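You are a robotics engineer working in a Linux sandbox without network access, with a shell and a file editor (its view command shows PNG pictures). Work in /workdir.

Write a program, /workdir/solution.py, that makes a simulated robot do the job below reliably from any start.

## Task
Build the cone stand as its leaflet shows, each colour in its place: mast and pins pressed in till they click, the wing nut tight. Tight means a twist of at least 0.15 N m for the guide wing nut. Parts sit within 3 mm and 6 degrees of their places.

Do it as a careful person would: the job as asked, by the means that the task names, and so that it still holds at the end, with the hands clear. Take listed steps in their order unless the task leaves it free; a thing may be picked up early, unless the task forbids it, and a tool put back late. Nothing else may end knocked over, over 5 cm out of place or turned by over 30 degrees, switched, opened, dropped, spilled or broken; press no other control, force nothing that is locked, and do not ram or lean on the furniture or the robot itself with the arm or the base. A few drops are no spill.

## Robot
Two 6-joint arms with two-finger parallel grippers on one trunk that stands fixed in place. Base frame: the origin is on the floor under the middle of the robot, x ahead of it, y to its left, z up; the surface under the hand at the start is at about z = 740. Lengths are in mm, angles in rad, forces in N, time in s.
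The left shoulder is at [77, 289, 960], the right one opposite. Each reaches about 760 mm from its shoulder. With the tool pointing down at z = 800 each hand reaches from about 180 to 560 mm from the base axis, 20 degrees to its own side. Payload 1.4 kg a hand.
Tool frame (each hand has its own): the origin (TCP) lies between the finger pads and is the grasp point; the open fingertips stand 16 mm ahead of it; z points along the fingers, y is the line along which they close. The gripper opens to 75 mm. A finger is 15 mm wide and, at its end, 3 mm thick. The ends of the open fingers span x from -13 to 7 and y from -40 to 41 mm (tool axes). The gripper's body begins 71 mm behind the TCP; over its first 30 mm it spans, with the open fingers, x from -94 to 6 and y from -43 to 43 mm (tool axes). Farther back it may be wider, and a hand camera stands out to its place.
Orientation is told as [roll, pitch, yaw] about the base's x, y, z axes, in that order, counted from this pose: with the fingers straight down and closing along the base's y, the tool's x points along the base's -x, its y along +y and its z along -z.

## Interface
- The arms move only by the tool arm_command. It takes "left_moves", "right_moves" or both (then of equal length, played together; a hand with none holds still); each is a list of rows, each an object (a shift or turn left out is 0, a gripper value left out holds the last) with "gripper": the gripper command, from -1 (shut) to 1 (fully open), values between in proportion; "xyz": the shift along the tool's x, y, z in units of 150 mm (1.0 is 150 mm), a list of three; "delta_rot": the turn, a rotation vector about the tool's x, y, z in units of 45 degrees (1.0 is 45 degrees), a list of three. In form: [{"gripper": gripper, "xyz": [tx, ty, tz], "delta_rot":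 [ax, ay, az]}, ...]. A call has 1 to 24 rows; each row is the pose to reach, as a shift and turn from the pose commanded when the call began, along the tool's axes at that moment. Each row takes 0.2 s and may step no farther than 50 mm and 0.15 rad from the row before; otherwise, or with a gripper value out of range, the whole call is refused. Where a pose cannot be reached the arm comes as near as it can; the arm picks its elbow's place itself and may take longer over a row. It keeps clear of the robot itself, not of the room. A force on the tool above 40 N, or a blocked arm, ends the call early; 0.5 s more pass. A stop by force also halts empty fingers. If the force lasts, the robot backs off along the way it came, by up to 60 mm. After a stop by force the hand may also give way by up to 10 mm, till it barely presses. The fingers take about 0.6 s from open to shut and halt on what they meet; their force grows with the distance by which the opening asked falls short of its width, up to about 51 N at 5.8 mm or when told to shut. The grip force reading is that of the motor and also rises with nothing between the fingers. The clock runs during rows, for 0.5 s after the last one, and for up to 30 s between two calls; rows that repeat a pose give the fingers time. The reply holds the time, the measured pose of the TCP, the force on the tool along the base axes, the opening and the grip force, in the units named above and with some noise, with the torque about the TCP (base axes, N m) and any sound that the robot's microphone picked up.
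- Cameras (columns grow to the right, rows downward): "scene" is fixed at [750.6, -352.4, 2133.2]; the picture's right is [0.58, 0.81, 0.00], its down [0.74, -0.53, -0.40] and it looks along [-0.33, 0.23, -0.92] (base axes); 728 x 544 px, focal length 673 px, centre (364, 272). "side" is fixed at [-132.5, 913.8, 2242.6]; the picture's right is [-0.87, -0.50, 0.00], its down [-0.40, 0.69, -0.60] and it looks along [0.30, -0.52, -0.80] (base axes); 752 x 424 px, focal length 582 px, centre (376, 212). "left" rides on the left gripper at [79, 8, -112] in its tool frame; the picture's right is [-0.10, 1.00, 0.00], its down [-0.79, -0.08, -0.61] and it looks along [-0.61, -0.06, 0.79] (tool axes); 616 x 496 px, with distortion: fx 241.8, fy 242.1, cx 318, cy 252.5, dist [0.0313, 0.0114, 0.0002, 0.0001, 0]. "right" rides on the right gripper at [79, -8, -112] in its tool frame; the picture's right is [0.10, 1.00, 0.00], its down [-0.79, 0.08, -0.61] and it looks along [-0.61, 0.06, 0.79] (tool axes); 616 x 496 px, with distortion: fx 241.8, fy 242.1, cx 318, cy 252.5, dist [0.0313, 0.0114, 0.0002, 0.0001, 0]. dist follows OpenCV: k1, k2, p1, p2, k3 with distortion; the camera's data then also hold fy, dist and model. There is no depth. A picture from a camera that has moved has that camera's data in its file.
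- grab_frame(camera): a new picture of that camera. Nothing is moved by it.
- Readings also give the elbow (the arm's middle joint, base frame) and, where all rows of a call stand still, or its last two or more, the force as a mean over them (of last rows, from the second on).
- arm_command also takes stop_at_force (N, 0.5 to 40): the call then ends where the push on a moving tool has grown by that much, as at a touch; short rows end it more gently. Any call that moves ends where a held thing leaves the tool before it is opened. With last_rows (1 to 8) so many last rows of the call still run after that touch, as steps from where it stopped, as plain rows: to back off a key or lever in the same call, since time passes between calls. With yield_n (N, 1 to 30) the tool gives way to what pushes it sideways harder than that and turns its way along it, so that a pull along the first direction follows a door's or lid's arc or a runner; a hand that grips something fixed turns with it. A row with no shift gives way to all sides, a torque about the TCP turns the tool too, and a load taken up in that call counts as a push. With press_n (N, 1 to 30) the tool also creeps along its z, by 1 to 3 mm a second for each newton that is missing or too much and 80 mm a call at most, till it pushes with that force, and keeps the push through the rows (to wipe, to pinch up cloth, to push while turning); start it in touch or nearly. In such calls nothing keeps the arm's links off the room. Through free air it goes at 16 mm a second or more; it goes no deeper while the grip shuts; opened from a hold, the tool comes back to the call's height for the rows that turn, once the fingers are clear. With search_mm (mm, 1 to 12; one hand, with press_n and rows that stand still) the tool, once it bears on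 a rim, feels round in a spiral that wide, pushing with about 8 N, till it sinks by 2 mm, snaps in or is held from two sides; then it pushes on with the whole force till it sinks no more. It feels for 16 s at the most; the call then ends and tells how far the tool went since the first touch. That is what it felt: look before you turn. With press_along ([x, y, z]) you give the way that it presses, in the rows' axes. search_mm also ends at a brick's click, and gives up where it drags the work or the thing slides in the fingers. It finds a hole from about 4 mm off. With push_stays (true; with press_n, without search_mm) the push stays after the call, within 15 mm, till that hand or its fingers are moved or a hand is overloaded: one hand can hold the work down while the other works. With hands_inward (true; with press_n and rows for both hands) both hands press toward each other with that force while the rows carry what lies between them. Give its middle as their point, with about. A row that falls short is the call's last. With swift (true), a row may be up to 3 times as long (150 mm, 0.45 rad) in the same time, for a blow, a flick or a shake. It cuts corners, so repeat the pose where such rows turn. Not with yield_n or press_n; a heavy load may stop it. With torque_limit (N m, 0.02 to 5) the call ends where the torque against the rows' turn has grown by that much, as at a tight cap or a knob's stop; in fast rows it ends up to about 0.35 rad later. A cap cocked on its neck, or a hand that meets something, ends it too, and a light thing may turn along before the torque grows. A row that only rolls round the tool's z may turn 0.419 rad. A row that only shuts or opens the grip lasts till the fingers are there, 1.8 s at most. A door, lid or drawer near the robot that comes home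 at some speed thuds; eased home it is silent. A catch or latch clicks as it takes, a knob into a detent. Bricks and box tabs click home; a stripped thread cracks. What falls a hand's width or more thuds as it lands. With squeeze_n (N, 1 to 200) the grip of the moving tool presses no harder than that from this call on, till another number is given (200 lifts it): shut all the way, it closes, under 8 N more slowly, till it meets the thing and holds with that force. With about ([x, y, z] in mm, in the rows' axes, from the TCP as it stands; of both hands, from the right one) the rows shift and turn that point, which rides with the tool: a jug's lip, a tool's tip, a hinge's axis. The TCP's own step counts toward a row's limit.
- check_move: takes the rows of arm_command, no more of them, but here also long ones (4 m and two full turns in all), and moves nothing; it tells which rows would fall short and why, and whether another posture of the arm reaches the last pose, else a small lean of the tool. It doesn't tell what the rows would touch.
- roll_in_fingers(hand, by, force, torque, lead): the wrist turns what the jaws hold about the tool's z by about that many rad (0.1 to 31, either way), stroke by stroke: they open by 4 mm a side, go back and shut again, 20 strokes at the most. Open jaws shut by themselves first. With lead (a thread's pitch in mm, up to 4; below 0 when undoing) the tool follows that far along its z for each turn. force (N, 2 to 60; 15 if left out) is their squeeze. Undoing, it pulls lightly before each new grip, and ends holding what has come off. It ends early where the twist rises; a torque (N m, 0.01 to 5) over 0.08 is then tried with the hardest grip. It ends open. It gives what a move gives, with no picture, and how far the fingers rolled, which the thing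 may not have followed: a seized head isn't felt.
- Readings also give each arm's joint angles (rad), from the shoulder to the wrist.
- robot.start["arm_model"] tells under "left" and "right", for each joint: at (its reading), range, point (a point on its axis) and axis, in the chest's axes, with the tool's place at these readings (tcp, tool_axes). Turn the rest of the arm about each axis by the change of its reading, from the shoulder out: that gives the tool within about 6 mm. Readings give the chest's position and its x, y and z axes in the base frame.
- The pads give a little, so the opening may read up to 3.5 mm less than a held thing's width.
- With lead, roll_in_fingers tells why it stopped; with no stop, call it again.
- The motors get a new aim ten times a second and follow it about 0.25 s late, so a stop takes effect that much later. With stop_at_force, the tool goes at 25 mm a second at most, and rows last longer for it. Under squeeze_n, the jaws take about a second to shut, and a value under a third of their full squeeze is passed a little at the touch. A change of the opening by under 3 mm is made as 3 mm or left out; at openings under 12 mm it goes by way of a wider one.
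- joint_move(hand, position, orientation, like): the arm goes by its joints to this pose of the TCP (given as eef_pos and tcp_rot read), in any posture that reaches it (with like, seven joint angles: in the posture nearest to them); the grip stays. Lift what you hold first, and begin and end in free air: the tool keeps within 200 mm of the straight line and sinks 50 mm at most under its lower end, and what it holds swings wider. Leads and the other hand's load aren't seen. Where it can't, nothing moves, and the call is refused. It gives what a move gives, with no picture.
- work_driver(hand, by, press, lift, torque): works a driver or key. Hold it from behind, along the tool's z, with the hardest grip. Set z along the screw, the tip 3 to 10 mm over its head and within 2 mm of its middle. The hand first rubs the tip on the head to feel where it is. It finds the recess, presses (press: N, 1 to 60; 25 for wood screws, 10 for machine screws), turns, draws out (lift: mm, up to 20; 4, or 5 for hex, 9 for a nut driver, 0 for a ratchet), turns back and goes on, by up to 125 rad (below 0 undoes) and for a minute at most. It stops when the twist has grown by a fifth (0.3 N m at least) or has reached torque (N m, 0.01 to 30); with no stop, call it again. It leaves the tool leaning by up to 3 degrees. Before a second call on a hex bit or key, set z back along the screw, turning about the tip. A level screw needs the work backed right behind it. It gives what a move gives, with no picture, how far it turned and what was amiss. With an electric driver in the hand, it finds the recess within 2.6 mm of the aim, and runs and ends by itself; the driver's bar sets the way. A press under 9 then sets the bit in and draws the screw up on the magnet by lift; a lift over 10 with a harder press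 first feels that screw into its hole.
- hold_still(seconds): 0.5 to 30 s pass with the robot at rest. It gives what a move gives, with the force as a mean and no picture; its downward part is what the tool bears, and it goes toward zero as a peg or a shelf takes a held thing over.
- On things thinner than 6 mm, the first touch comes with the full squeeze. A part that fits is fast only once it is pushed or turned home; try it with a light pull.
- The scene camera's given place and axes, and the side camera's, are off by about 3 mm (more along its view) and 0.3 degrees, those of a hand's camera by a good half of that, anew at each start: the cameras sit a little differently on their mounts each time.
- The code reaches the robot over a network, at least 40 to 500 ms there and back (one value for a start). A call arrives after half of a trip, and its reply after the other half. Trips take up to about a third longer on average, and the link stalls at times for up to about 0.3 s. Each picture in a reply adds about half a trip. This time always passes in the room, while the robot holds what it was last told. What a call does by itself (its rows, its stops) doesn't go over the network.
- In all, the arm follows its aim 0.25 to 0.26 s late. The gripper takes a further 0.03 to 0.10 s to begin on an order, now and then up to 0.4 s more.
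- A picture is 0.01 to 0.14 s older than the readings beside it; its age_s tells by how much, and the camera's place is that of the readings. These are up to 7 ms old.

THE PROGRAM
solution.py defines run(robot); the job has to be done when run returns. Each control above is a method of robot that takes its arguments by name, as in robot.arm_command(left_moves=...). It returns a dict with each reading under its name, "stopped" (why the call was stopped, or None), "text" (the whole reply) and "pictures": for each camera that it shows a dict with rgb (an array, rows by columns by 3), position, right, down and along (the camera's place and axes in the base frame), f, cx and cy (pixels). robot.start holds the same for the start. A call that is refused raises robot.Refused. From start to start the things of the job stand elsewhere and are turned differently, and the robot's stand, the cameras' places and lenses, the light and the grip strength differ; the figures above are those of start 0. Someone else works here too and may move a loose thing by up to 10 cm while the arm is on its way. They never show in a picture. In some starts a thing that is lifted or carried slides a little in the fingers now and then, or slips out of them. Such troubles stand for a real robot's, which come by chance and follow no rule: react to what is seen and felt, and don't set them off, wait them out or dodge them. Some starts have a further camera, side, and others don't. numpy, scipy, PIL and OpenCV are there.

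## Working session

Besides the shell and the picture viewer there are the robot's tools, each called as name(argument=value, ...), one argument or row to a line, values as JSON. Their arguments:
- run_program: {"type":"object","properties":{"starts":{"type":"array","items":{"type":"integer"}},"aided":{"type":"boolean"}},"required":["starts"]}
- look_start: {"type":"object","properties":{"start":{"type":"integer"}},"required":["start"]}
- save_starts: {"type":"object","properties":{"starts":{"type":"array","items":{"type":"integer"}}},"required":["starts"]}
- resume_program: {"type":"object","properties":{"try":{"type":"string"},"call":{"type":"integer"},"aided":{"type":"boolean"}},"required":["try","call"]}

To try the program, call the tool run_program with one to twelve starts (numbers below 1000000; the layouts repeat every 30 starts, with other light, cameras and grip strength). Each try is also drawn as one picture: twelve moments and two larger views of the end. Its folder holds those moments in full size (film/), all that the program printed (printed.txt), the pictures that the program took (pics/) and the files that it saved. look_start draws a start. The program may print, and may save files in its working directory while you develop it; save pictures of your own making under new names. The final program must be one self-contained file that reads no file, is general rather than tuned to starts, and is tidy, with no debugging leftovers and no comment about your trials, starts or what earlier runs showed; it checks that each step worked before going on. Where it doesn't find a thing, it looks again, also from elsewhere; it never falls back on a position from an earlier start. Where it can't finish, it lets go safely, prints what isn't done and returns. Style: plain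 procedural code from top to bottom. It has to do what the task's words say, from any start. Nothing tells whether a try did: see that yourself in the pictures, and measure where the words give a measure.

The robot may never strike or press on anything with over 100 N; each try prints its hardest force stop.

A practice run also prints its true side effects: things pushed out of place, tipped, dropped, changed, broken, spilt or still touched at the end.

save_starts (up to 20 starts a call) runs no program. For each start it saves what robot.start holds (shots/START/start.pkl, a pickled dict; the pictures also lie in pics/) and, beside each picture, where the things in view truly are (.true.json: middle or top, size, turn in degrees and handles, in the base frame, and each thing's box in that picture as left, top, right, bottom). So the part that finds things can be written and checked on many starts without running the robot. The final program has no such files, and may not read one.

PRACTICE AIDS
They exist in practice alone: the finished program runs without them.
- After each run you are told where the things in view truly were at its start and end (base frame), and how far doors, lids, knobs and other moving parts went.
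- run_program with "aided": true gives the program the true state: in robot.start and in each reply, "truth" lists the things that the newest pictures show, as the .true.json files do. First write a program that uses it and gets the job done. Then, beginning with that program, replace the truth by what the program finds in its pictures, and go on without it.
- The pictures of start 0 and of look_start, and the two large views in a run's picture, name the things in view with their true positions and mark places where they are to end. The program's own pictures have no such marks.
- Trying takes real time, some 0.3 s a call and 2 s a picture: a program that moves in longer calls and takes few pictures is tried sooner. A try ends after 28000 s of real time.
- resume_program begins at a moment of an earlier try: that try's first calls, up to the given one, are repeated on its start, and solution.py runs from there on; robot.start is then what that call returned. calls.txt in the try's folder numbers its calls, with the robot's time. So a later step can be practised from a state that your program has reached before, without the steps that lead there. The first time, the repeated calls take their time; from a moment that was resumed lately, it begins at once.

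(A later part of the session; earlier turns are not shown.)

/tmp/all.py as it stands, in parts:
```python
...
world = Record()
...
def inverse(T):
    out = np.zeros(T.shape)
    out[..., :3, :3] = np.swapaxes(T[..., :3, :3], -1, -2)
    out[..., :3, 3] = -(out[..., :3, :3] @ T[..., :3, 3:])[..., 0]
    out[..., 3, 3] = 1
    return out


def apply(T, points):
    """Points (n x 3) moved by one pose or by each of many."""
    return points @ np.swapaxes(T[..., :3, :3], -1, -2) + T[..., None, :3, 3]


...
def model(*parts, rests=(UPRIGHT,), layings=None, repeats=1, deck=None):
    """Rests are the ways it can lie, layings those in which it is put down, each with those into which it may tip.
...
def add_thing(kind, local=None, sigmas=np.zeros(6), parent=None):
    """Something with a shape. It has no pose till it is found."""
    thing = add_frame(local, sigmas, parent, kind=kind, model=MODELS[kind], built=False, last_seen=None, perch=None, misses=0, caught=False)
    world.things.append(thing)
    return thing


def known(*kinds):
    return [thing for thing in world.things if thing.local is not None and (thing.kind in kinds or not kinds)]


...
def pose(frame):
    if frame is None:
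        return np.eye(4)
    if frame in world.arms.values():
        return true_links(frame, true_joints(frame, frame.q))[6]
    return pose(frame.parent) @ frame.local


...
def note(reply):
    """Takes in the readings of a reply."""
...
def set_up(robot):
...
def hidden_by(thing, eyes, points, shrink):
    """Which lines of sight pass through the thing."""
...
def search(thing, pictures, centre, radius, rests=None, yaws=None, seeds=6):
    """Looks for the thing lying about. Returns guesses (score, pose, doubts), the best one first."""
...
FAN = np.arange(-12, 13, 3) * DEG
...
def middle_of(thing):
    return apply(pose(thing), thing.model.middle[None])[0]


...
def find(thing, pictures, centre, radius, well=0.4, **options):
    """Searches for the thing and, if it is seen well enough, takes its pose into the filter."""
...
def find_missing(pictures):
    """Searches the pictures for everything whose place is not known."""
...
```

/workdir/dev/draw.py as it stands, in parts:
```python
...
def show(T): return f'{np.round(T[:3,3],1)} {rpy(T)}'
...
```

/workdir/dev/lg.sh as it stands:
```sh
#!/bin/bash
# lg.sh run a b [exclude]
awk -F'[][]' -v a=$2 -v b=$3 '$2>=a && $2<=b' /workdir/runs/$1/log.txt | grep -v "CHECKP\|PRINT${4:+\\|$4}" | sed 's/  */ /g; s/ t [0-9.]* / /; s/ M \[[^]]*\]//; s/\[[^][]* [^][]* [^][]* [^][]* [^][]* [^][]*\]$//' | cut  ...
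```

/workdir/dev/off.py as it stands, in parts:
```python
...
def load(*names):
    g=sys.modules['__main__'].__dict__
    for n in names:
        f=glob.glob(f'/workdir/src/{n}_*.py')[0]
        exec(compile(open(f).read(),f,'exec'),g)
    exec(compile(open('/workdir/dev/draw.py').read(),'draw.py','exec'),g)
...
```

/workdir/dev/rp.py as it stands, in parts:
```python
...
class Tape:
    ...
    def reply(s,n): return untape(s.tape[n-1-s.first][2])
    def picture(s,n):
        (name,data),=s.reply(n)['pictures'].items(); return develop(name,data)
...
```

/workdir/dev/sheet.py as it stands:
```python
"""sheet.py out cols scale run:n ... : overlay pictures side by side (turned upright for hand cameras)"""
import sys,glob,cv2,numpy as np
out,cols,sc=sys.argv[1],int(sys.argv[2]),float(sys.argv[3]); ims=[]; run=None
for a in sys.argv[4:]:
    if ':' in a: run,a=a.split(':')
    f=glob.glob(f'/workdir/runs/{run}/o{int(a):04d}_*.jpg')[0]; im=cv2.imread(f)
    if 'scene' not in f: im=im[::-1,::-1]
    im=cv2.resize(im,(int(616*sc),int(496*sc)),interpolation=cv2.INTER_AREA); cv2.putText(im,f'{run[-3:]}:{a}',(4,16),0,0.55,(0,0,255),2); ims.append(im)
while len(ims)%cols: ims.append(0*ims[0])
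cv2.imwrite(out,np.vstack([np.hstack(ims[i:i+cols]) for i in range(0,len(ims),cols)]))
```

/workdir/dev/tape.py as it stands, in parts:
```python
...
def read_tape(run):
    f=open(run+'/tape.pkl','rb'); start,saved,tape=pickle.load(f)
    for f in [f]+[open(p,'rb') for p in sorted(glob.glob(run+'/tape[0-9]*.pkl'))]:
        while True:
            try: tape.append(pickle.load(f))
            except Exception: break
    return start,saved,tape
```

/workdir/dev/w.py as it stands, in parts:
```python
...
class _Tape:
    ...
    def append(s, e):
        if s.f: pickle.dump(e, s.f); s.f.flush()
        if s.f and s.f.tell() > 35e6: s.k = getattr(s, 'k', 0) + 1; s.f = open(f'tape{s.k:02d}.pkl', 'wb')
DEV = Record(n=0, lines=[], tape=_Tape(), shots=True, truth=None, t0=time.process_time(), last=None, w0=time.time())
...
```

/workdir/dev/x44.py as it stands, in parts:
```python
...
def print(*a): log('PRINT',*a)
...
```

```bash
cd /workdir; W=150 dev/lg.sh 047_start131 0 30 | head -70; ls runs/047_start131/o00[012]*
```

```text
[1] l 12 [319.4, 358.6, 1144.7] F [1.1, -0.9, 1.4] w 75.0 0.1
[2] l 11 [107.4, 563.9, 1142.8] F [1.5, -1.9, -3.1] w 75.0 0.1
[3] r 20 [106.2, -562.7, 1148.4] F [2.2, -1.3, 4.5] w 75.0 0.0
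[4] fit scene base:0.89/239
[4] fit scene 
[4] fit scene 
[4] fit scene boar:0.87/237
[4] fit scene rack:0.74/238
[4] fit scene mast:0.80/114
[4] fit scene guid:0.88/193
[4] fit scene hold:0.87/34
[4] fit scene hold:0.86/35
[4] fit scene hold:0.86/47
[4] fit scene dish:0.90/83
[4] fit scene dish:0.90/81
[4] fit scene dish:0.89/85
[4] fit scene gold:0.66/78
[4] fit scene blue:0.65/87
[4] fit scene whit:0.69/83
[4] fit scene coll:0.58/40
[5] l 20 [405.4, 297.3, 962.8] F [-4.6, -1.3, -1.3] w 75.0 0.1
[6] fit left 
[7] l 6 [435.2, 245.1, 873.7] F [1.5, -0.1, 1.2] w 75.0 0.1
[8] fit left 
[9] l 14 [244.3, 175.5, 888.9] F [3.3, -1.2, 0.9] w 75.0 0.1
[10] fit left mast:0.33/155
[11] l 12 [309.5, 390.0, 1143.9] F [-0.4, -0.1, -4.5] w 75.0 0.1
[12] r 20 [406.6, -145.5, 964.1] F [-5.7, -0.6, -2.2] w 75.0 0.0
[13] fit right mast:0.37/24 hold:0.00/6 coll:0.20/100
[14] r 9 [405.6, -109.6, 869.8] F [-1.4, -1.2, 0.2] w 75.0 0.1
[15] fit right 
[16] r 16 [250.3, -31.7, 893.9] F [2.4, 2.6, 0.5] w 75.0 0.1
[17] fit right 
[17] STEP mast
[18] fit scene 
[19] r 7 [238.6, -35.3, 817.3] F [-1.6, -3.1, 0.4] w 75.0 0.0
[20] fit right mast:0.22/212 hold:0.04/41 dish:0.27/69 coll:0.13/74
[21] r 17 [314.3, -392.9, 1146.3] F [0.2, 2.6, -2.8] w 75.0 0.0
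[22] l 14 [265.6, 176.9, 806.7] F [0.5, 1.5, 1.5] w 75.0 0.1
[23] fit left 
[23] ENDS 0.15@0 0.14@-21
[23] PLAN mast ('right', 63, '2.6', '[208.2 96.6 763.8] [164. 0.1 -92.1]')
[24] l 14 [309.4, 390.5, 1140.7] F [1.7, -2.3, -2.1] w 75.0 0.0
[25] r 12 [416.3, -118.5, 1018.1] F [-0.1, 0.0, 1.5] w 27.6 0.1
[26] r 12 [212.5, 106.0, 809.4] F [-0.2, -0.9, 0.0] w 27.6 0.1
[27] fit right mast:0.77/154 dish:0.54/54 dish:0.47/8
[27] moved [-0.4 0.6 -0.1] [-0. -0.1 0.1] 
[28] r 4 [207.4, 111.5, 787.9] F [-0.3, -0.4, 2.1] w 27.6 0.0
[29] fit right mast:0.76/149
[29] moved [-0.4 0.7 -0.1] [-0.1 -0.1 0.1] 
[30] r 3 [202.0, 110.6, 774.3] F [1.1, 0.7, 1.1] w 27.6 0.0
[30] off [0.86 0.66 1.56]
[30] off [-0.7 -0.4 -1.7] [-0.1 -0.1 -0.2]
runs/047_start131/o0004_scene.jpg
runs/047_start131/o0006_left.jpg
runs/047_start131/o0008_left.jpg
runs/047_start131/o0010_left.jpg
runs/047_start131/o0013_right.jpg
runs/047_start131/o0015_right.jpg
runs/047_start131/o0017_right.jpg
runs/047_start131/o0018_scene.jpg
runs/047_start131/o0020_right.jpg
runs/047_start131/o0023_left.jpg
runs/047_start131/o0027_right.jpg
runs/047_start131/o0029_right.jpg
```

```bash
cd /workdir; python3 dev/sheet.py /tmp/s.png 2 0.95 047_start131:4 047_start131:10 047_start131:20 047_start131:23
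```

```text
(no output)
```

View /tmp/s.png

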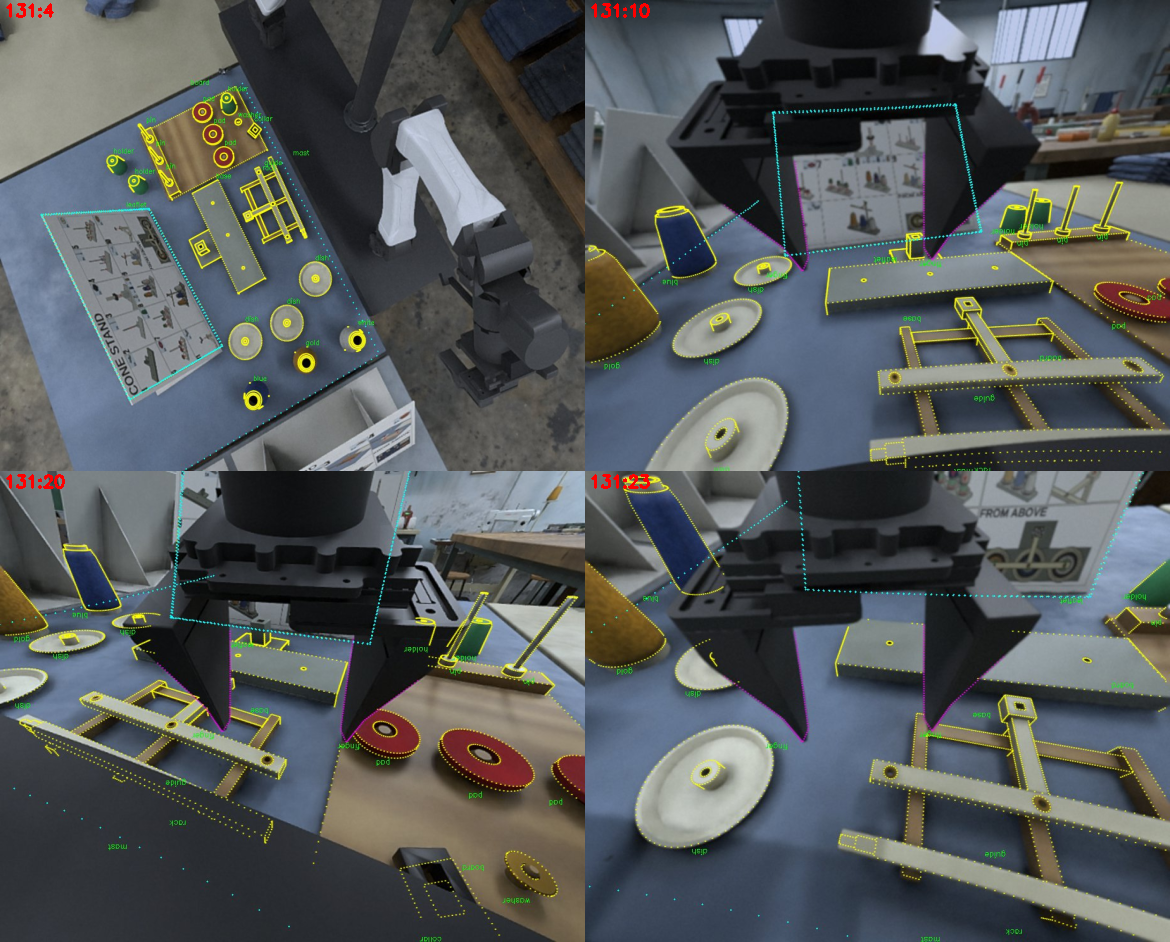

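```bash
cd /workdir; ls runs/047_start131/ck_* | head -5; sed -n 1,80p dev/rp.py
```

```text
runs/047_start131/ck_0017.bin
runs/047_start131/ck_0039.bin
runs/047_start131/ck_0062.bin
runs/047_start131/ck_0072.bin
runs/047_start131/ck_0090.bin
"""offline: load sources + wrapper; ck(path) restores a checkpoint; Tape replays a run"""
import sys,glob,os,pickle
g=sys.modules['__main__'].__dict__
for f in sorted(glob.glob('/workdir/src/[a-z]_*.py'))+['/workdir/dev/draw.py','/workdir/dev/w.py']:
    exec(compile(open(f).read(),f,'exec'),g)
exec('''
class Refused(Exception): pass
class Done(BaseException): pass
def untape(rep):
    if isinstance(rep,str): raise Refused(rep)
    return {**rep,'pictures':{c:{**p,'rgb':cv2.imdecode(p['rgb'],1)} for c,p in rep.get('pictures',{}).items()}}
class Tape:
    Refused=Refused
    def __init__(s,run,at=None):
        s.start,s.saved,s.tape=__import__('tape').read_tape(run); s.first=s.saved[0] if s.saved else 0; s.i=0 if at is None else at-s.first
    def reply(s,n): return untape(s.tape[n-1-s.first][2])
    def picture(s,n):
        (name,data),=s.reply(n)['pictures'].items(); return develop(name,data)
    def __getattr__(s,name):
        def call(**k):
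            if s.i>=len(s.tape) or s.tape[s.i][0]!=name: print('tape ends/diverges at',s.i+s.first+1,name); raise Done
            s.i+=1; return untape(s.tape[s.i-1][2])
        return call
def ck(path):
    run=os.path.dirname(path); n=int(path[-8:-4]); t=Tape(run,n); DEV.n=n; load_world(open(path,'rb').read(),Spy(t)); os.makedirs('/tmp/rp',exist_ok=True); os.chdir('/tmp/rp'); return t
def out(): print('\\n'.join(l[:230] for l in DEV.lines)); DEV.lines.clear()
''',g)
exec('''
class Still:
    Refused=Refused; start={}
def ck0(path): DEV.n=int(path[-8:-4]); DEV.shots=False; load_world(open(path,'rb').read(),Still())
''',g)
```

```bash
cd /workdir; cat dev/w.py; cat dev/job.py; cat src/i_run.py
```

```text
# ================================================================ development wrapper
import pickle, io, zlib, base64, time, traceback, os
np.set_printoptions(precision=2, suppress=True, linewidth=200)
class _P(pickle.Pickler):
    def persistent_id(s, o):
        if o is Record: return 'Record'
        if o is world.robot: return 'robot'
        if isinstance(o, Record):
            for k, m in MODELS.items():
                if o is m: return 'M' + k
    def reducer_override(s, o):
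        return (Record, (), o.__dict__) if isinstance(o, Record) else NotImplemented
class _U(pickle.Unpickler):
    def persistent_load(s, i): return Record if i == 'Record' else s.robot if i == 'robot' else MODELS[i[1:]]
def dump_world():
    b = io.BytesIO(); _P(b).dump(world.__dict__); return zlib.compress(b.getvalue(), 1)
def load_world(data, robot):
    u = _U(io.BytesIO(zlib.decompress(data))); u.robot = robot; world.__dict__.clear(); world.__dict__.update(u.load())
class _Tape:
    f = None
    def append(s, e):
        if s.f: pickle.dump(e, s.f); s.f.flush()
        if s.f and s.f.tell() > 35e6: s.k = getattr(s, 'k', 0) + 1; s.f = open(f'tape{s.k:02d}.pkl', 'wb')
DEV = Record(n=0, lines=[], tape=_Tape(), shots=True, truth=None, t0=time.process_time(), last=None, w0=time.time())
def log(*a): DEV.lines.append(f'[{DEV.n}] ' + ' '.join(str(x) for x in a))
def checkpoint(name=''):
    open(f'ck_{DEV.n:04d}.bin', 'wb').write(dump_world()); log('CHECKPOINT', name, 'cpu %.0f wall %.0f' % (time.process_time() - DEV.t0, time.time() - DEV.w0), 'MB', __import__('resource').getrusage(0).ru_maxrss // 1024); flush()
def flush():
    open('log.txt', 'w').write('\n'.join(DEV.lines) + '\n')
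class Spy:
    def __init__(s, r): s.r, s.start, s.Refused = r, r.start, r.Refused
    def __getattr__(s, name):
        def call(**k):
            DEV.n += 1
            if DEV.n > getattr(DEV, 'cap', 1150): raise RuntimeError('call cap')
            try: rep = getattr(s.r, name)(**k)
            except s.Refused as e:
                log('REFUSED', name, e); DEV.tape.append((name, k, str(e))); raise
            DEV.truth = rep.get('truth', DEV.truth)
            DEV.tape.append((name, k, {a: ({c: {**p, 'rgb': cv2.imencode('.png', p['rgb'], [cv2.IMWRITE_PNG_COMPRESSION, 1])[1]} for c, p in v.items()} if a == 'pictures' else v) for a, v in rep.items()}))
            if name != 'grab_frame' and 'left_eef_pos' in rep:
                DEV.last = rep
                for h in SIDE:
                    if h + '_moves' in k or k.get('hand') == h:
                        extra = [l for l in rep['text'].split('\n') if not l.startswith(('left_', 'right_', 'chest', 't:', 'left joints', 'right joints', 'stops so far'))]
                        log('   ', h[0], len(k.get(h + '_moves', ())), {a: (np.round(v, 2).tolist() if a != 'hand' else v) for a, v in k.items() if not a.endswith('_moves')} or '', 't', rep['t'], rep[h + '_eef_pos'], 'F', rep[h + '_ft_force'], 'M', rep[h + '_moment'], 'w', rep[h + '_width'], rep[h + '_finger_force'], *extra)
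            return rep
        return call
_fit = fit
def fit(pictures, things=None, trial=False):
    v = _fit(pictures, things, trial)
    for p in pictures:
        if DEV.shots and not trial: cv2.imwrite(f'o{DEV.n:04d}_{p.name}.jpg', drawn(p, 1.5), [cv2.IMWRITE_JPEG_QUALITY, 85])
        if not getattr(DEV, 'keep', 0): p.sights = []
    if trial: return v
    log('  fit', '+'.join(p.name for p in pictures), ' '.join(f'{t.kind[:4]}:{q:.2f}/{a:.0f}' for t, (q, a) in v.items() if t.kind != 'finger' and (q < 0.55 or things is not None or t is getattr(world, 'work', None))))
    return v
def dev_main(robot, body, saved=None):
    spy = Spy(robot); DEV.tape.f = open('tape.pkl', 'wb'); DEV.tape.append((robot.start, saved, []))
    try:
        if saved:
            DEV.n = saved[0]; load_world(base64.b64decode(saved[1]), spy)
        body(spy)
    except Exception:
        tb = traceback.format_exc(); print(tb[-700:]); log(tb)
    try: checkpoint('end')
    except Exception: flush()
def list_things():
    for t in world.things: log(t.kind, None if t.local is None else show(pose(t)), sig(t, world.base) if t.local is not None else '')
_do,_set_up,_survey=do,set_up,survey
def do(*s):
    DEV.k+=1
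    if DEV.k<=len(world.done): return world.done[DEV.k-1]
    log('STEP',s[1]); r=_do(*s); world.done.append(r); checkpoint('done '+s[1]); return r
def set_up(robot):
    if not hasattr(world,'base'): _set_up(robot)
def survey():
    if not hasattr(world,'done'): _survey(); world.done=[]; checkpoint('survey')
def body(robot):
    DEV.k=0; DEV.cap=1500; real_run(robot)


# ---------------------------------------------------------------- the job

def do(step, kind, parent, x, y, z):
    """Carries out a step and returns the part. After a mishap it begins anew, with more and more variety in the choice of grips."""
    seat, world.shyness = make_seat(kind, parent, shift(x, y, z)), 0.0
    for attempt in range(8):
        world.variety = 0.4 * attempt
        try:
            return (world.slip and after_slip(seat)) or step(seat)
        except (Trouble, ValueError) as trouble:
            print(f'{kind}: {trouble}')
            log('TROUBLE', trouble, __import__('traceback').format_exc()[-900:] if isinstance(trouble, ValueError) else '')
            checkpoint('trouble')
    raise Trouble(f'the {kind} is not in its place')


def build():
    base = world.base
    mast = do(press_in, 'mast', base, 75, 0, 11)
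    do(slide_collar, 'collar', mast, 0, 0, 34)
    pins = [do(press_in, 'pin', base, 0, y, 20) for y in PIN_PLACES]
    for kind, height in (('dish', 8), ('pad', 11), ('holder', 24)):
        for pin in pins:
            do(slip_on, kind, pin, 0, 0, height)
    for colour, pin in zip(CONE_COLOURS, pins):
        do(set_cone, colour, pin, 0, 0, 17)
    do(slip_on, 'guide', mast, 0, 0, MAST_LENGTH)
    do(slip_on, 'washer', mast, 0, 0, MAST_LENGTH + 12)
    do(screw_on, 'nut', mast, 0, 0, MAST_LENGTH + 14)


def run(robot):
    set_up(robot)
    try:
        survey()
        build()
        print('The cone stand is built.')
    except (Trouble, ValueError) as trouble:
        print(f'Not done: {trouble}, and the steps after it are left out.')
    for arm in sorted(world.arms.values(), key=lambda arm: arm.load is None):
        try:
            if arm.load:
                put_away(arm)
            fold(arm)
        except (Trouble, ValueError) as trouble:
            print(f'The {arm.hand} hand is not clear: {trouble}.')
```

```bash
cd /workdir; cat > /tmp/a1.py <<'E'
import sys; sys.path.insert(0,'/workdir/dev'); import rp
t=ck('/workdir/runs/047_start131/ck_0017.bin')
note(t.reply(19)); p=t.picture(20)
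print(show(p.pose))
im=p.rgb.clip(0,255).astype(np.uint8)[...,::-1].copy()
# dark edge
pts=[]
g=p.rgb.sum(2)
for c in range(120,600,40):
    col=g[:,c]
    d=abs(col[3:300]-col[:297])
    r=np.argmax(d>25)+1.5
    pts.append((c,r))
pts=np.array(pts); print(pts)
und=cv2.undistortPoints(pts[:,None].astype(np.float32),np.array([[p.lens.f[0],0,p.lens.centre[0]],[0,p.lens.f[1],p.lens.centre[1]],[0,0,1]]),np.array(p.lens.k,float))[:,0]
rays=np.c_[und,np.ones(len(und))]@p.pose[:3,:3].T
e=p.pose[:3,3]
for z in (856,870): print(z,(e+rays*((z-e[2])/rays[:,2:]))[:,:2].round().tolist())
tr,=known('trunk'); print(tr.model.middle,tr.model.radius, pose(tr))
m,=known('mast'); ends=apply(pose(m),np.outer((-8,100,223),(0,0,1))); print(ends,hidden_by(tr,e,ends,0.4))
E
OMP_NUM_THREADS=1 python3 /tmp/a1.py
```

```text
[142.5 -82.5 905.2] [127.3   1.4 110.9]
[[120.   41.5]
 [160.   59.5]
 [200.   77.5]
 [240.   93.5]
 [280.  111.5]
 [320.  126.5]
 [360.  143.5]
 [400.  158.5]
 [440.  173.5]
 [480.  188.5]
 [520.  204.5]
 [560.  218.5]]
856 [[165.0, -108.0], [165.0, -103.0], [165.0, -97.0], [165.0, -90.0], [165.0, -83.0], [165.0, -75.0], [165.0, -66.0], [165.0, -56.0], [164.0, -45.0], [164.0, -34.0], [165.0, -21.0], [164.0, -7.0]]
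870 [[158.0, -101.0], [158.0, -97.0], [158.0, -93.0], [158.0, -88.0], [158.0, -83.0], [158.0, -77.0], [158.0, -71.0], [158.0, -64.0], [158.0, -56.0], [158.0, -48.0], [158.0, -38.0], [158.0, -28.0]]
[  35.     0.  1347.5] 709.3731387640781 [[1. 0. 0. 0.]
 [0. 1. 0. 0.]
 [0. 0. 1. 0.]
 [0. 0. 0. 1.]]
[[199.64 -62.97 756.97]
 [203.63  44.95 757.1 ]
 [208.17 167.87 757.25]] [False False False]
```

```bash
cd /workdir; W=150 dev/lg.sh 047_start145 0 60 '\] [lr] [0-9]' | head -70; python3 dev/sheet.py /tmp/s.png 2 0.95 047_start145:5 047_start145:12 047_start145:22 047_start145:25
```

```text
[1] l 13 [323.7, 334.3, 1143.0] F [0.6, -0.5, 0.9] w 75.0 0.1
[2] l 12 [109.4, 563.6, 1144.1] F [0.3, -2.1, -3.4] w 75.0 0.0
[3] r 11 [318.9, -360.3, 1143.5] F [-0.3, 1.7, -4.7] w 75.0 0.1
[4] r 11 [110.2, -565.9, 1146.9] F [1.2, 0.9, -1.0] w 75.0 0.1
[5] fit scene base:0.89/258
[5] fit scene 
[5] fit scene 
[5] fit scene boar:0.86/270
[5] fit scene rack:0.78/305
[5] fit scene mast:0.70/127
[5] fit scene guid:0.58/200
[5] fit scene hold:0.90/60
[5] fit scene hold:0.90/42
[5] fit scene hold:0.82/44
[5] fit scene dish:0.89/95
[5] fit scene dish:0.89/94
[5] fit scene dish:0.87/87
[5] fit scene gold:0.77/127
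[5] fit scene blue:0.85/132
[5] fit scene whit:0.83/133
[5] fit scene coll:0.87/47
[6] l 13 [320.8, 420.3, 1084.6] F [-1.9, 0.5, -1.1] w 75.0 0.1
[7] l 12 [411.5, 248.2, 964.0] F [-4.3, -0.9, -1.1] w 75.0 0.1
[8] fit left mast:0.42/62 guid:0.04/7
[9] l 6 [434.2, 192.7, 869.4] F [0.6, -0.3, 1.7] w 75.0 0.0
[10] fit left 
[11] l 16 [251.6, 127.0, 889.6] F [2.2, -2.7, 1.1] w 75.0 0.1
[12] fit left guid:0.37/343
[13] l 13 [309.0, 395.5, 1139.2] F [0.8, -2.3, -3.2] w 75.0 0.0
[14] r 18 [413.5, -199.9, 963.4] F [-5.5, -0.1, -1.4] w 75.0 0.1
[15] fit right mast:0.43/47 guid:0.53/53 coll:0.41/54
[16] r 7 [438.4, -146.3, 874.0] F [3.0, 0.5, 2.5] w 75.0 0.0
[17] fit right 
[18] r 13 [226.4, -71.4, 856.7] F [2.1, 2.3, 0.6] w 75.0 0.2
[19] fit right guid:0.48/281 pin:0.12/20
[19] STEP mast
[20] fit scene 
[21] r 6 [371.8, -102.7, 807.0] F [-4.1, -1.2, 0.2] w 75.0 0.0
[22] fit right mast:0.42/78 hold:0.36/60 pin:0.35/25
[23] r 16 [316.0, -402.5, 1150.0] F [0.8, 2.5, -1.8] w 75.0 0.1
[24] l 15 [362.9, 123.7, 806.9] F [-1.6, 2.3, 2.0] w 75.0 0.2
[25] fit left mast:0.52/116
[25] ENDS 0.20@-68 0.17@-19
[26] l 15 [307.4, 394.2, 1142.1] F [0.3, -0.7, -1.5] w 75.0 0.0
[27] r 15 [363.9, -142.1, 810.4] F [1.2, -0.7, 2.0] w 75.0 0.1
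[28] fit right mast:0.25/131 guid:0.37/178 dish:0.37/65
[29] r 15 [313.5, -403.5, 1149.5] F [-0.1, 2.0, -5.4] w 75.0 0.1
[30] l 17 [369.2, 51.9, 809.8] F [-1.3, 1.9, 1.6] w 75.0 0.1
[31] fit left mast:0.42/118 blue:0.51/103
[31] ENDS 0.25@-70 0.16@70
[32] l 17 [307.3, 396.8, 1136.2] F [2.9, -2.0, -0.2] w 75.0 0.0
[33] r 19 [349.4, -188.4, 835.3] F [-0.7, -1.0, 2.5] w 75.0 0.0
[34] fit right mast:0.12/106 guid:0.38/108 dish:0.00/10
[35] r 10 [351.1, 21.9, 808.5] F [0.3, -1.5, 0.7] w 75.0 0.1
[36] fit right mast:0.03/75 guid:0.04/227
[36] ENDS 0.22@45 0.07@-24
[36] PLAN mast ('right', 24, '1.7', '[326.5 -97.1 756.6] [-179.9 0.1 -86. ]')
[37] r 10 [333.1, -87.4, 801.6] F [1.9, 4.0, -1.5] w 28.2 0.0
[38] fit right mast:0.36/118 guid:0.42/151
[38] moved [-0.1 1. 0. ] [-0. -0. -0.6] 
[38] home mast 0.32 gain 0.09 
[38] fit right mast:0.41/118
[39] r 11 [411.0, -272.6, 1004.8] F [-0.5, 0.4, -2.5] w 28.2 0.1
[40] r 10 [311.1, -405.4, 1148.5] F [-0.1, 1.7, -3.5] w 28.2 0.1
[40] TROUBLE the mast is not where it was 
[41] fit scene 
[41] HUNT mast
[42] l 11 [100.6, 559.0, 1145.8] F [1.1, -0.7, -1.0] w 75.0 0.0
[43] r 11 [96.5, -572.1, 1147.9] F [1.2, 0.7, -2.4] w 28.2 0.1
[44] fit scene 
```

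View /tmp/s.png

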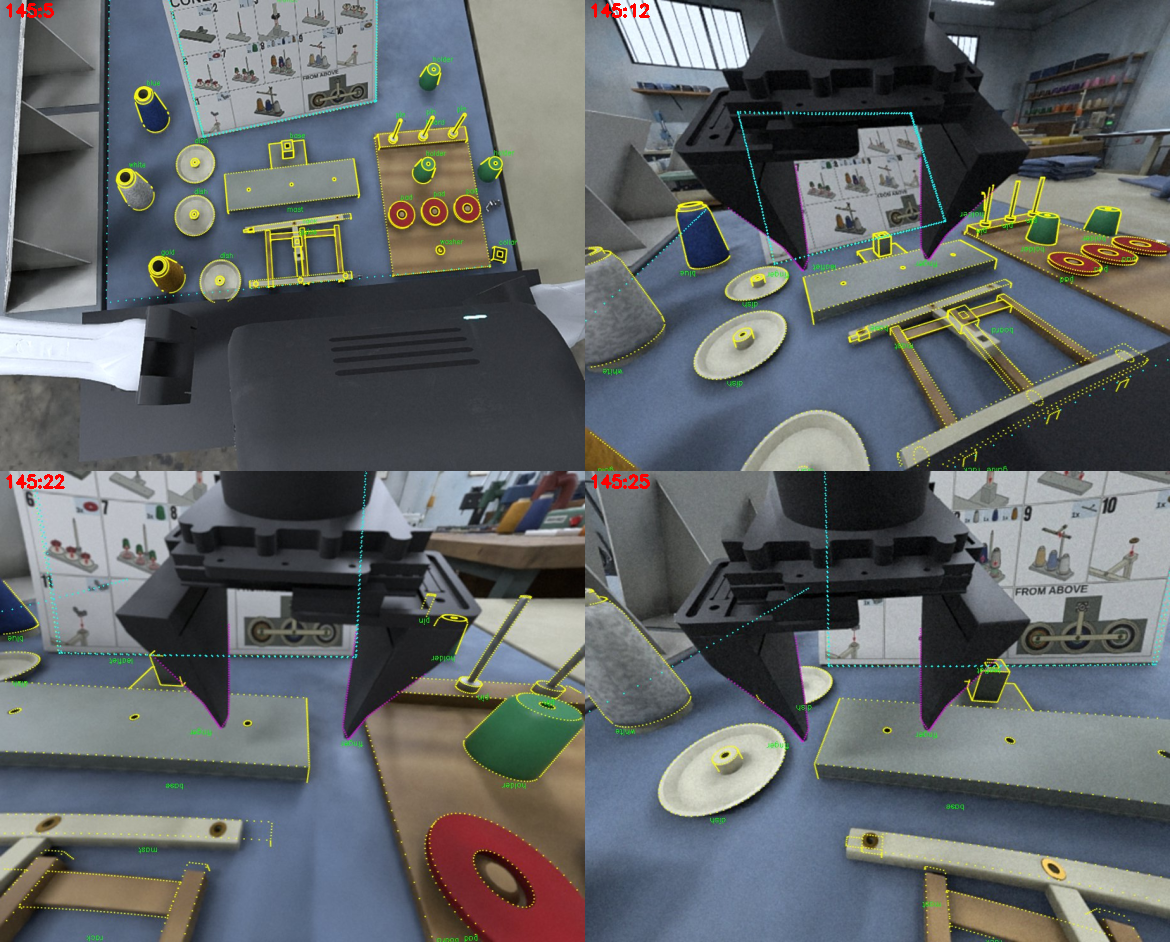

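```bash
cd /workdir; cat dev/tape.py; ls runs/*/tape.pkl | sed 's/runs\///; s/\/tape.pkl//' | tr '\n' ' '; echo; grep -h ENDS runs/04[3-7]*/log.txt runs/039*/log.txt | cut -c1-40 | tr '\n' ';'; sed -n '/^MODELS/,$p' src/b_shapes.py | cut -c1-220
```

```text
import pickle,glob
def read_tape(run):
    f=open(run+'/tape.pkl','rb'); start,saved,tape=pickle.load(f)
    for f in [f]+[open(p,'rb') for p in sorted(glob.glob(run+'/tape[0-9]*.pkl'))]:
        while True:
            try: tape.append(pickle.load(f))
            except Exception: break
    return start,saved,tape
013_start0 014_start0 015_start0 016_start0 017_start0 018_start0 019_start0 020_start0 021_start0 022_start0 023_start0 024_start0 025_start0 026_start0 027_start0 028_start0 029_start10 029_start2 029_start22 029_start25 029_start3 029_start6 029_start7 029_start9 030_start0 031_start6 032_start52 033_start0 033_start2 033_start22 033_start25 033_start3 033_start6 033_start9 034_start2 034_start22 034_start25 034_start3 034_start6 034_start7 035_start0 035_start2 035_start22 035_start3 035_start6 036_start63 037_start6 038_start6 039_start101 039_start102 039_start103 039_start105 039_start106 039_start109 039_start111 039_start114 039_start117 039_start119 039_start94 039_start99 040_start94 041_start99 042_start99 043_start17 043_start18 043_start20 044_start11 044_start23 044_start26 044_start28 044_start3 044_start9 045_start1 045_start117 045_start119 046_start1 046_start31 047_start121 047_start123 047_start124 047_start126 047_start128 047_start130 047_start131 047_start134 047_start142 047_start145 047_start147 047_start149 
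[574] ENDS 0.25@20 0.47@-20;[579] ENDS 0.47@0 0.26@0;[609] ENDS 0.42@0 0.19@66;[485] ENDS 0.44@0 0.21@-67;[521] ENDS 0.19@24 0.21@-21;[526] ENDS 0.34@1 0.35@0;[532] ENDS 0.38@0 0.44@-35;[406] ENDS 0.65@0 0.33@0;[442] ENDS 0.46@0 0.29@0;[467] ENDS 0.31@-7 0.20@-68;[472] ENDS 0.08@-3 0.11@-58;[476] ENDS 0.11@-69 0.14@70;[502] ENDS 0.22@-6 0.19@-70;[506] ENDS 0.46@3 0.24@-25;[511] ENDS 0.27@1 0.18@-66;[516] ENDS 0.29@1 0.18@-63;[521] ENDS 0.28@0 0.19@-59;[526] ENDS 0.27@1 0.19@-57;[531] ENDS 0.28@0 0.19@-70;[440] ENDS 0.41@20 0.20@-21;[446] ENDS 0.40@0 0.22@0;[479] ENDS 0.43@0 0.23@0;[489] ENDS 0.38@0 0.22@67;[548] ENDS 0.39@12 0.30@-12;[556] ENDS 0.43@0 0.31@0;[613] ENDS 0.25@-30 0.24@3;[619] ENDS 0.49@-10 0.39@10;[627] ENDS 0.24@-64 0.23@0;[707] ENDS 0.50@1 0.20@-70;[520] ENDS 0.45@0 0.28@62;[555] ENDS 0.30@26 0.32@-30;[564] ENDS 0.56@29 0.59@-32;[568] ENDS 0.50@0 0.51@-1;[27] ENDS 0.23@21 0.43@-21;[32] ENDS 0.39@0 0.21@0;[26] ENDS 0.20@12 0.37@-12;[32] ENDS 0.30@0 0.17@56;[25] ENDS 0.25@21 0.49@-21;[30] ENDS 0.38@0 0.19@0;[26] ENDS 0.22@70 0.42@-20;[31] ENDS 0.33@-1 0.14@1;[26] ENDS 0.20@20 0.42@-19;[32] ENDS 0.36@0 0.17@0;[28] ENDS 0.43@0 0.29@70;[26] ENDS 0.34@0 0.22@-1;[26] ENDS 0.32@36 0.33@-37;[30] ENDS 0.37@-1 0.28@1;[26] ENDS 0.20@-25 0.33@-21;[31] ENDS 0.36@0 0.21@0;[26] ENDS 0.44@1 0.29@-39;[23] ENDS 0.15@0 0.14@-21;[26] ENDS 0.32@0 0.13@0;[29] ENDS 0.31@1 0.13@0;[25] ENDS 0.20@-68 0.17@-19;[31] ENDS 0.25@-70 0.16@70;[36] ENDS 0.22@45 0.07@-24;[62] ENDS 0.14@-62 0.14@-51;[70] ENDS 0.17@-65 0.11@69;[75] ENDS 0.16@43 0.09@55;[96] ENDS 0.27@-38 0.24@-62;[105] ENDS 0.16@-70 0.12@68;[110] ENDS 0.18@0 0.11@61;[141] ENDS 0.10@1 0.06@-19;[159] ENDS 0.19@-70 0.18@-36;[165] ENDS 0.33@-33 0.22@33;[170] ENDS 0.16@-36 0.15@-40;[200] ENDS 0.25@1 0.12@-40;[231] ENDS 0.24@1 0.14@-37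;[250] ENDS 0.28@-70 0.18@59;[258] ENDS 0.39@-29 0.28@26;[263] ENDS 0.37@-15 0.23@-4;[31] ENDS 0.63@0 0.32@0;[27] ENDS 0.35@21 0.16@-21;[35] ENDS 0.34@0 0.14@0;[24] ENDS 0.33@0 0.13@0;[29] ENDS 0.51@0 0.31@0;[27] ENDS 0.31@-1 0.15@-63;[31] ENDS 0.40@0 0.21@-68;[25] ENDS 0.31@46 0.13@-67;[31] ENDS 0.34@0 0.19@0;[26] ENDS 0.41@0 0.22@0;[24] ENDS 0.31@20 0.43@-20;[29] ENDS 0.35@0 0.19@0;[28] ENDS 0.51@0 0.24@0;[26] ENDS 0.20@57 0.29@-63;[32] ENDS 0.31@42 0.26@68;[39] ENDS 0.41@0 0.25@0;[25] ENDS 0.20@22 0.42@-21;[31] ENDS 0.33@0 0.16@0;[25] ENDS 0.40@16 0.27@-34;[29] ENDS 0.35@1 0.40@-10;[33] ENDS 0.38@10 0.44@-10;[273] ENDS 0.26@4 0.11@-21;[316] ENDS 0.14@15 0.26@-32;[320] ENDS 0.27@0 0.14@1;[26] ENDS 0.45@0 0.22@0;MODELS = {
    'table': table(),
    'leaflet': model(prism([(0, 0), (3, -2), (161, 256), (158, 258)], -205, 205, 'paper'),
                     bulk(prism([(0, 0), (190, 0), (150, 240)], -205, 205, 'paper'))),
    'board': model(box((-150, 150), (-105, 105), (0, 8), 'wood'), box((120, 150), (-100, 100), (8, 22), 'wood', hidden=(0,)),
                   *[bulk(moved(shift(-30, y), cone(8, 8, 23, 8, 'wood'))) for y in (-72, 0, 72)],
                   bulk(moved(shift(-110), cone(8, 4, 22, 3, 'wood'))), deck=(150, 105, 8)),
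    'rack': model(*[box((-57, 57), (y - 5, y + 5), (0, 12), 'wood') for y in (-75, 0, 75)],
                  *[box((37, 49), y, (0, 12), 'wood') for y in ((-70, -5), (5, 70))], deck=(57, 80, 12)),
    'base': model(box((-40, 40), (-145, 145), (0, 20), 'base'), box((40, 100), (-40, 40), (0, 10), 'base', hidden=(3,)),
                  box((63, 87), (-12, 12), (10, 45), 'base'), moved(shift(75), square_hole(5.2, 45)),
                  *[moved(shift(0, y), round_hole(3.1, 20)) for y in PIN_PLACES], deck=(40, 145, 20)),
    'mast': model(*mast_parts(((0, MAST_LENGTH), ())), rests=(LYING,), repeats=4),
    'mast ends': model(*mast_parts(((0, 18), (2,)), ((MAST_LENGTH - 8, MAST_LENGTH), (0,)))),
    'collar': model(box((-13, 13), (-13, 13), (0, 14), 'black'), square_hole(5.5, 14), square_hole(5.5, 0, -1),
                    rests=(UPRIGHT, LYING), layings=[[UPRIGHT], [LYING]], repeats=4),
    'pin': model(cone(0, 9, 8, 9, 'steel', bore=3), cone(8, 2.9, PIN_TOP - 1, 2.9, 'steel', rims=(1,)),
                 bulk(cone(-12, 2.9, 0, 2.9, 'steel')), rests=(turn(X, 94 * DEG),), repeats=0),
    'dish': model(round_hole(43, 9), cone(4, 8.7, 16, 8.7, 'cream', bore=3.2, rims=(1,)), round_hole(3.2, 16),
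                  piece(paint=cone(0, 36, 4, 36, 'cream', bore=9).paint), bulk(cone(0, 36, 4, 39, 'cream')),
                  *[bulk(moved(turn(Z, a), box((37, 42), (-17, 17), (4, 9), 'cream'))) for a in np.arange(8) * np.pi / 4],
                  rests=(UPRIGHT, turn(X, 170 * DEG)), repeats=0),
    'pad': felt_pad(), 'held pad': felt_pad(0.945),
    'holder': model(cone(0, 22.5, 45.5, 17.5, 'green', bore=3.4, rims=(-1,)), cone(45.5, 17.5, 50, 14.1, 'green', bore=3.4, rims=(1,)),
                    round_hole(3.4, 50), round_hole(3.4, 0, -1),
                    rests=(UPRIGHT, turn(X, 97 * DEG), UPSIDE_DOWN), layings=[[UPRIGHT], [turn(X, 97 * DEG)]], repeats=0),
    'gold': spool('gold'), 'blue': spool('blue'), 'white': spool('white'),
    'guide': model(box((-82, -68), (-108, 108), (0, 8), 'cream'), box((-68, -10), (-6, 6), (0, 8), 'cream', hidden=(1, 3)),
                   box((-10, 10), (-10, 10), (0, 12), 'cream'), square_hole(3.65, 12), square_hole(3.65, 0, -1),
                   *[moved(shift(-75, y), round_hole(4.7, 8)) for y in PIN_PLACES]),
    'washer': model(cone(0, 9, 2, 9, 'brass', bore=3, rims=(1,)), round_hole(3, 2), repeats=0),
    'nut': model(cone(0, 7.1, 8.2, 7.1, 'chrome', bore=3.1), round_hole(3.1, 0, -1), round_hole(3.1, 8.2),
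                 *[moved(turn(Z, a), prism(WING, -2.25, 2.25, 'chrome', hidden=(5,))) for a in (0, np.pi)],
                 halo(23, 15, 0), moved(shift(z=10) @ LYING, halo(24, 17, 0)), repeats=2,
                 layings=[[UPRIGHT], [LYING, TIPPED]],
                 rests=(LYING, UPRIGHT, TIPPED, UPSIDE_DOWN, *LYING @ turn(Z, np.array([-16, -8, 8, 16]) * DEG))),
    'finger': finger(),
    'trunk': model(bulk(box((-80, 160), (-427, 427), (795, 856), 'black')), bulk(box((-90, -5), (-42, 42), (850, 1900), 'black'))),
    'neighbours': model(bulk(box((20, 900), (12, 400), (0, 295), 'paper'))),
}


# ---------------------------------------------------------------- the arms as balls (x, y, z, radius)

def row_of_balls(a, b, radius, count):
    return np.c_[np.linspace(a, b, count), np.full(count, radius)]


def finger_balls():
    rows = []
    for z, radius in ((14.3, 1.7), (10, 2), (5, 2.4), (-1, 2.8), (-8, 3.3), (-16, 4.3), (-26, 6), (-38, 8), (-52, 10)):
        far = np.interp(z, (-48, -40, -28, 16), (-90, -60, -45, -3)) + radius
        y = np.interp(z, (-48, -11, 16), (22.5, 7.4, 3.4)) - radius
        rows.append(row_of_balls((6 - radius, y, z), (far, y, z), radius, int(np.ceil((6 - far) / (2.4 * radius)))))
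    return np.vstack(rows)


FINGER_BALLS = finger_balls()
HAND_BALLS = np.vstack([row_of_balls((-82, y, -75), (-6, y, -75), 14, 5) for y in (-30, -10, 10, 30)]
                       + [row_of_balls((-44, 0, -105), (-44, 0, -185), 34, 4), [(-84, 0, -98, 22)],
                          row_of_balls((-5, -4, -122), (62, -7, -122), 8, 7), row_of_balls((82, -18, -122), (82, 2, -122), 17, 3)])
COLUMN = np.array([(-9.0, 0, -90), (-9, 0, -45), (20, 0, 0)])
LINK_BALLS = {1: row_of_balls((0, 0, 60), (0, 0, 264), 44, 5),
              2: np.vstack([[(-30, 0, 10, 52)], row_of_balls((-60, 0, 50), (-60, 0, 200), 44, 4), [(-60, 0, 245, 52)]]),
              3: np.array([(-35, 0, 35, 42), (-55, 0, 74, 38), (-82, 0, 74, 38)], float)}


def hand_balls(hand, opening):
    """The fingers, then the rest of the hand, in the tool's frame."""
    one = FINGER_BALLS + (0, opening / 2, 0, 0)
    return np.vstack([one, one * (1, -1, 1, 1), HAND_BALLS * (1, -SIDE[hand], 1, 1)])


def arm_balls(frames):
    """Centres and radii of the balls that stand for the links."""
    return (np.concatenate([apply(frames[link], balls[:, :3]) for link, balls in LINK_BALLS.items()], -2),
            np.concatenate([balls[:, 3] for balls in LINK_BALLS.values()]))
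```

```bash
cd /workdir; cat > dev/t_mast.py <<'E'
import sys; sys.path.insert(0,'/workdir/dev'); import rp
import json,copy
DEV.shots=False
for run in sys.argv[1:]:
    try: t=Tape('/workdir/runs/'+run)
    except Exception as e: print(run,'no tape'); continue
    if t.saved: continue
    n=next((i+1 for i,e in enumerate(t.tape[:12]) if e[0]=='grab_frame' and e[1].get('camera')=='scene'),None)
    if n is None: print(run,'no scene'); continue
    world.__dict__.clear(); set_up(t)
    for i in range(1,n):
        if t.tape[i-1][0]!='grab_frame': note(t.reply(i))
    pictures=[t.picture(n)]
    world.base=add_thing('base'); find(world.base,pictures,(500,0),(170,230),yaws=FAN); middle=pose(world.base)[:3,3]
    table=add_thing('table'); find(table,pictures,middle+(165,-215,0),48,yaws=[0.0]); add_thing('neighbours',np.eye(4),parent=table)
    find(add_thing('leaflet'),pictures,middle+(250,0,0),(70,90),yaws=FAN)
    for k in ('board','rack'): add_thing(k)
    find_missing(pictures)
    rack,=known('rack') or [None]
    mast,guide=add_thing('mast'),add_thing('guide')
    lay=int(run.split('start')[1])%30
    tr=[json.load(open(f)) for f in glob.glob(f'/workdir/shots/{lay}/pics/*scene.true.json')][0] if 0 else None
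    s=run
    for order in ((mast,guide),(guide,mast)):
        mast.local=guide.local=None
        s+=' |'
        for th in order:
            g=search(th,pictures,middle+(60,-20,0),(330,480),rests=th.model.rests[:1])
            find(th,pictures,middle+(60,-20,0),(330,480),rests=th.model.rests[:1])
            if th.local is None: s+=' %s none'%th.kind; continue
            m=apply(inverse(pose(rack)),middle_of(th)[None])[0]
            s+=' %s %.2f (%4.0f %4.0f)'%(th.kind[0],g[0][0],m[0],m[1])
    print(s,flush=True)
E
sed -i 's/^import json,copy/import json,copy,glob/' dev/t_mast.py
R=$(ls runs/0{29,33,39,43,44,45,46,47}*/tape.pkl | sed 's/runs\///; s/\/tape.pkl//'); cat dev/par.sh; time dev/par.sh dev/t_mast.py $R 2>&1 | sort -t t -k3 -n | cut -c1-150
```

```text
#!/bin/bash
# par.sh script file... : two at a time
s=$1; shift; export OMP_NUM_THREADS=1; printf '%s\n' "$@" | xargs -P2 -n1 python3 $s 2>&1 | cut -c1-600
Still running in the background as job /tmp/bash_jobs.1000/8c758dd66d46 (pid 8964).
```

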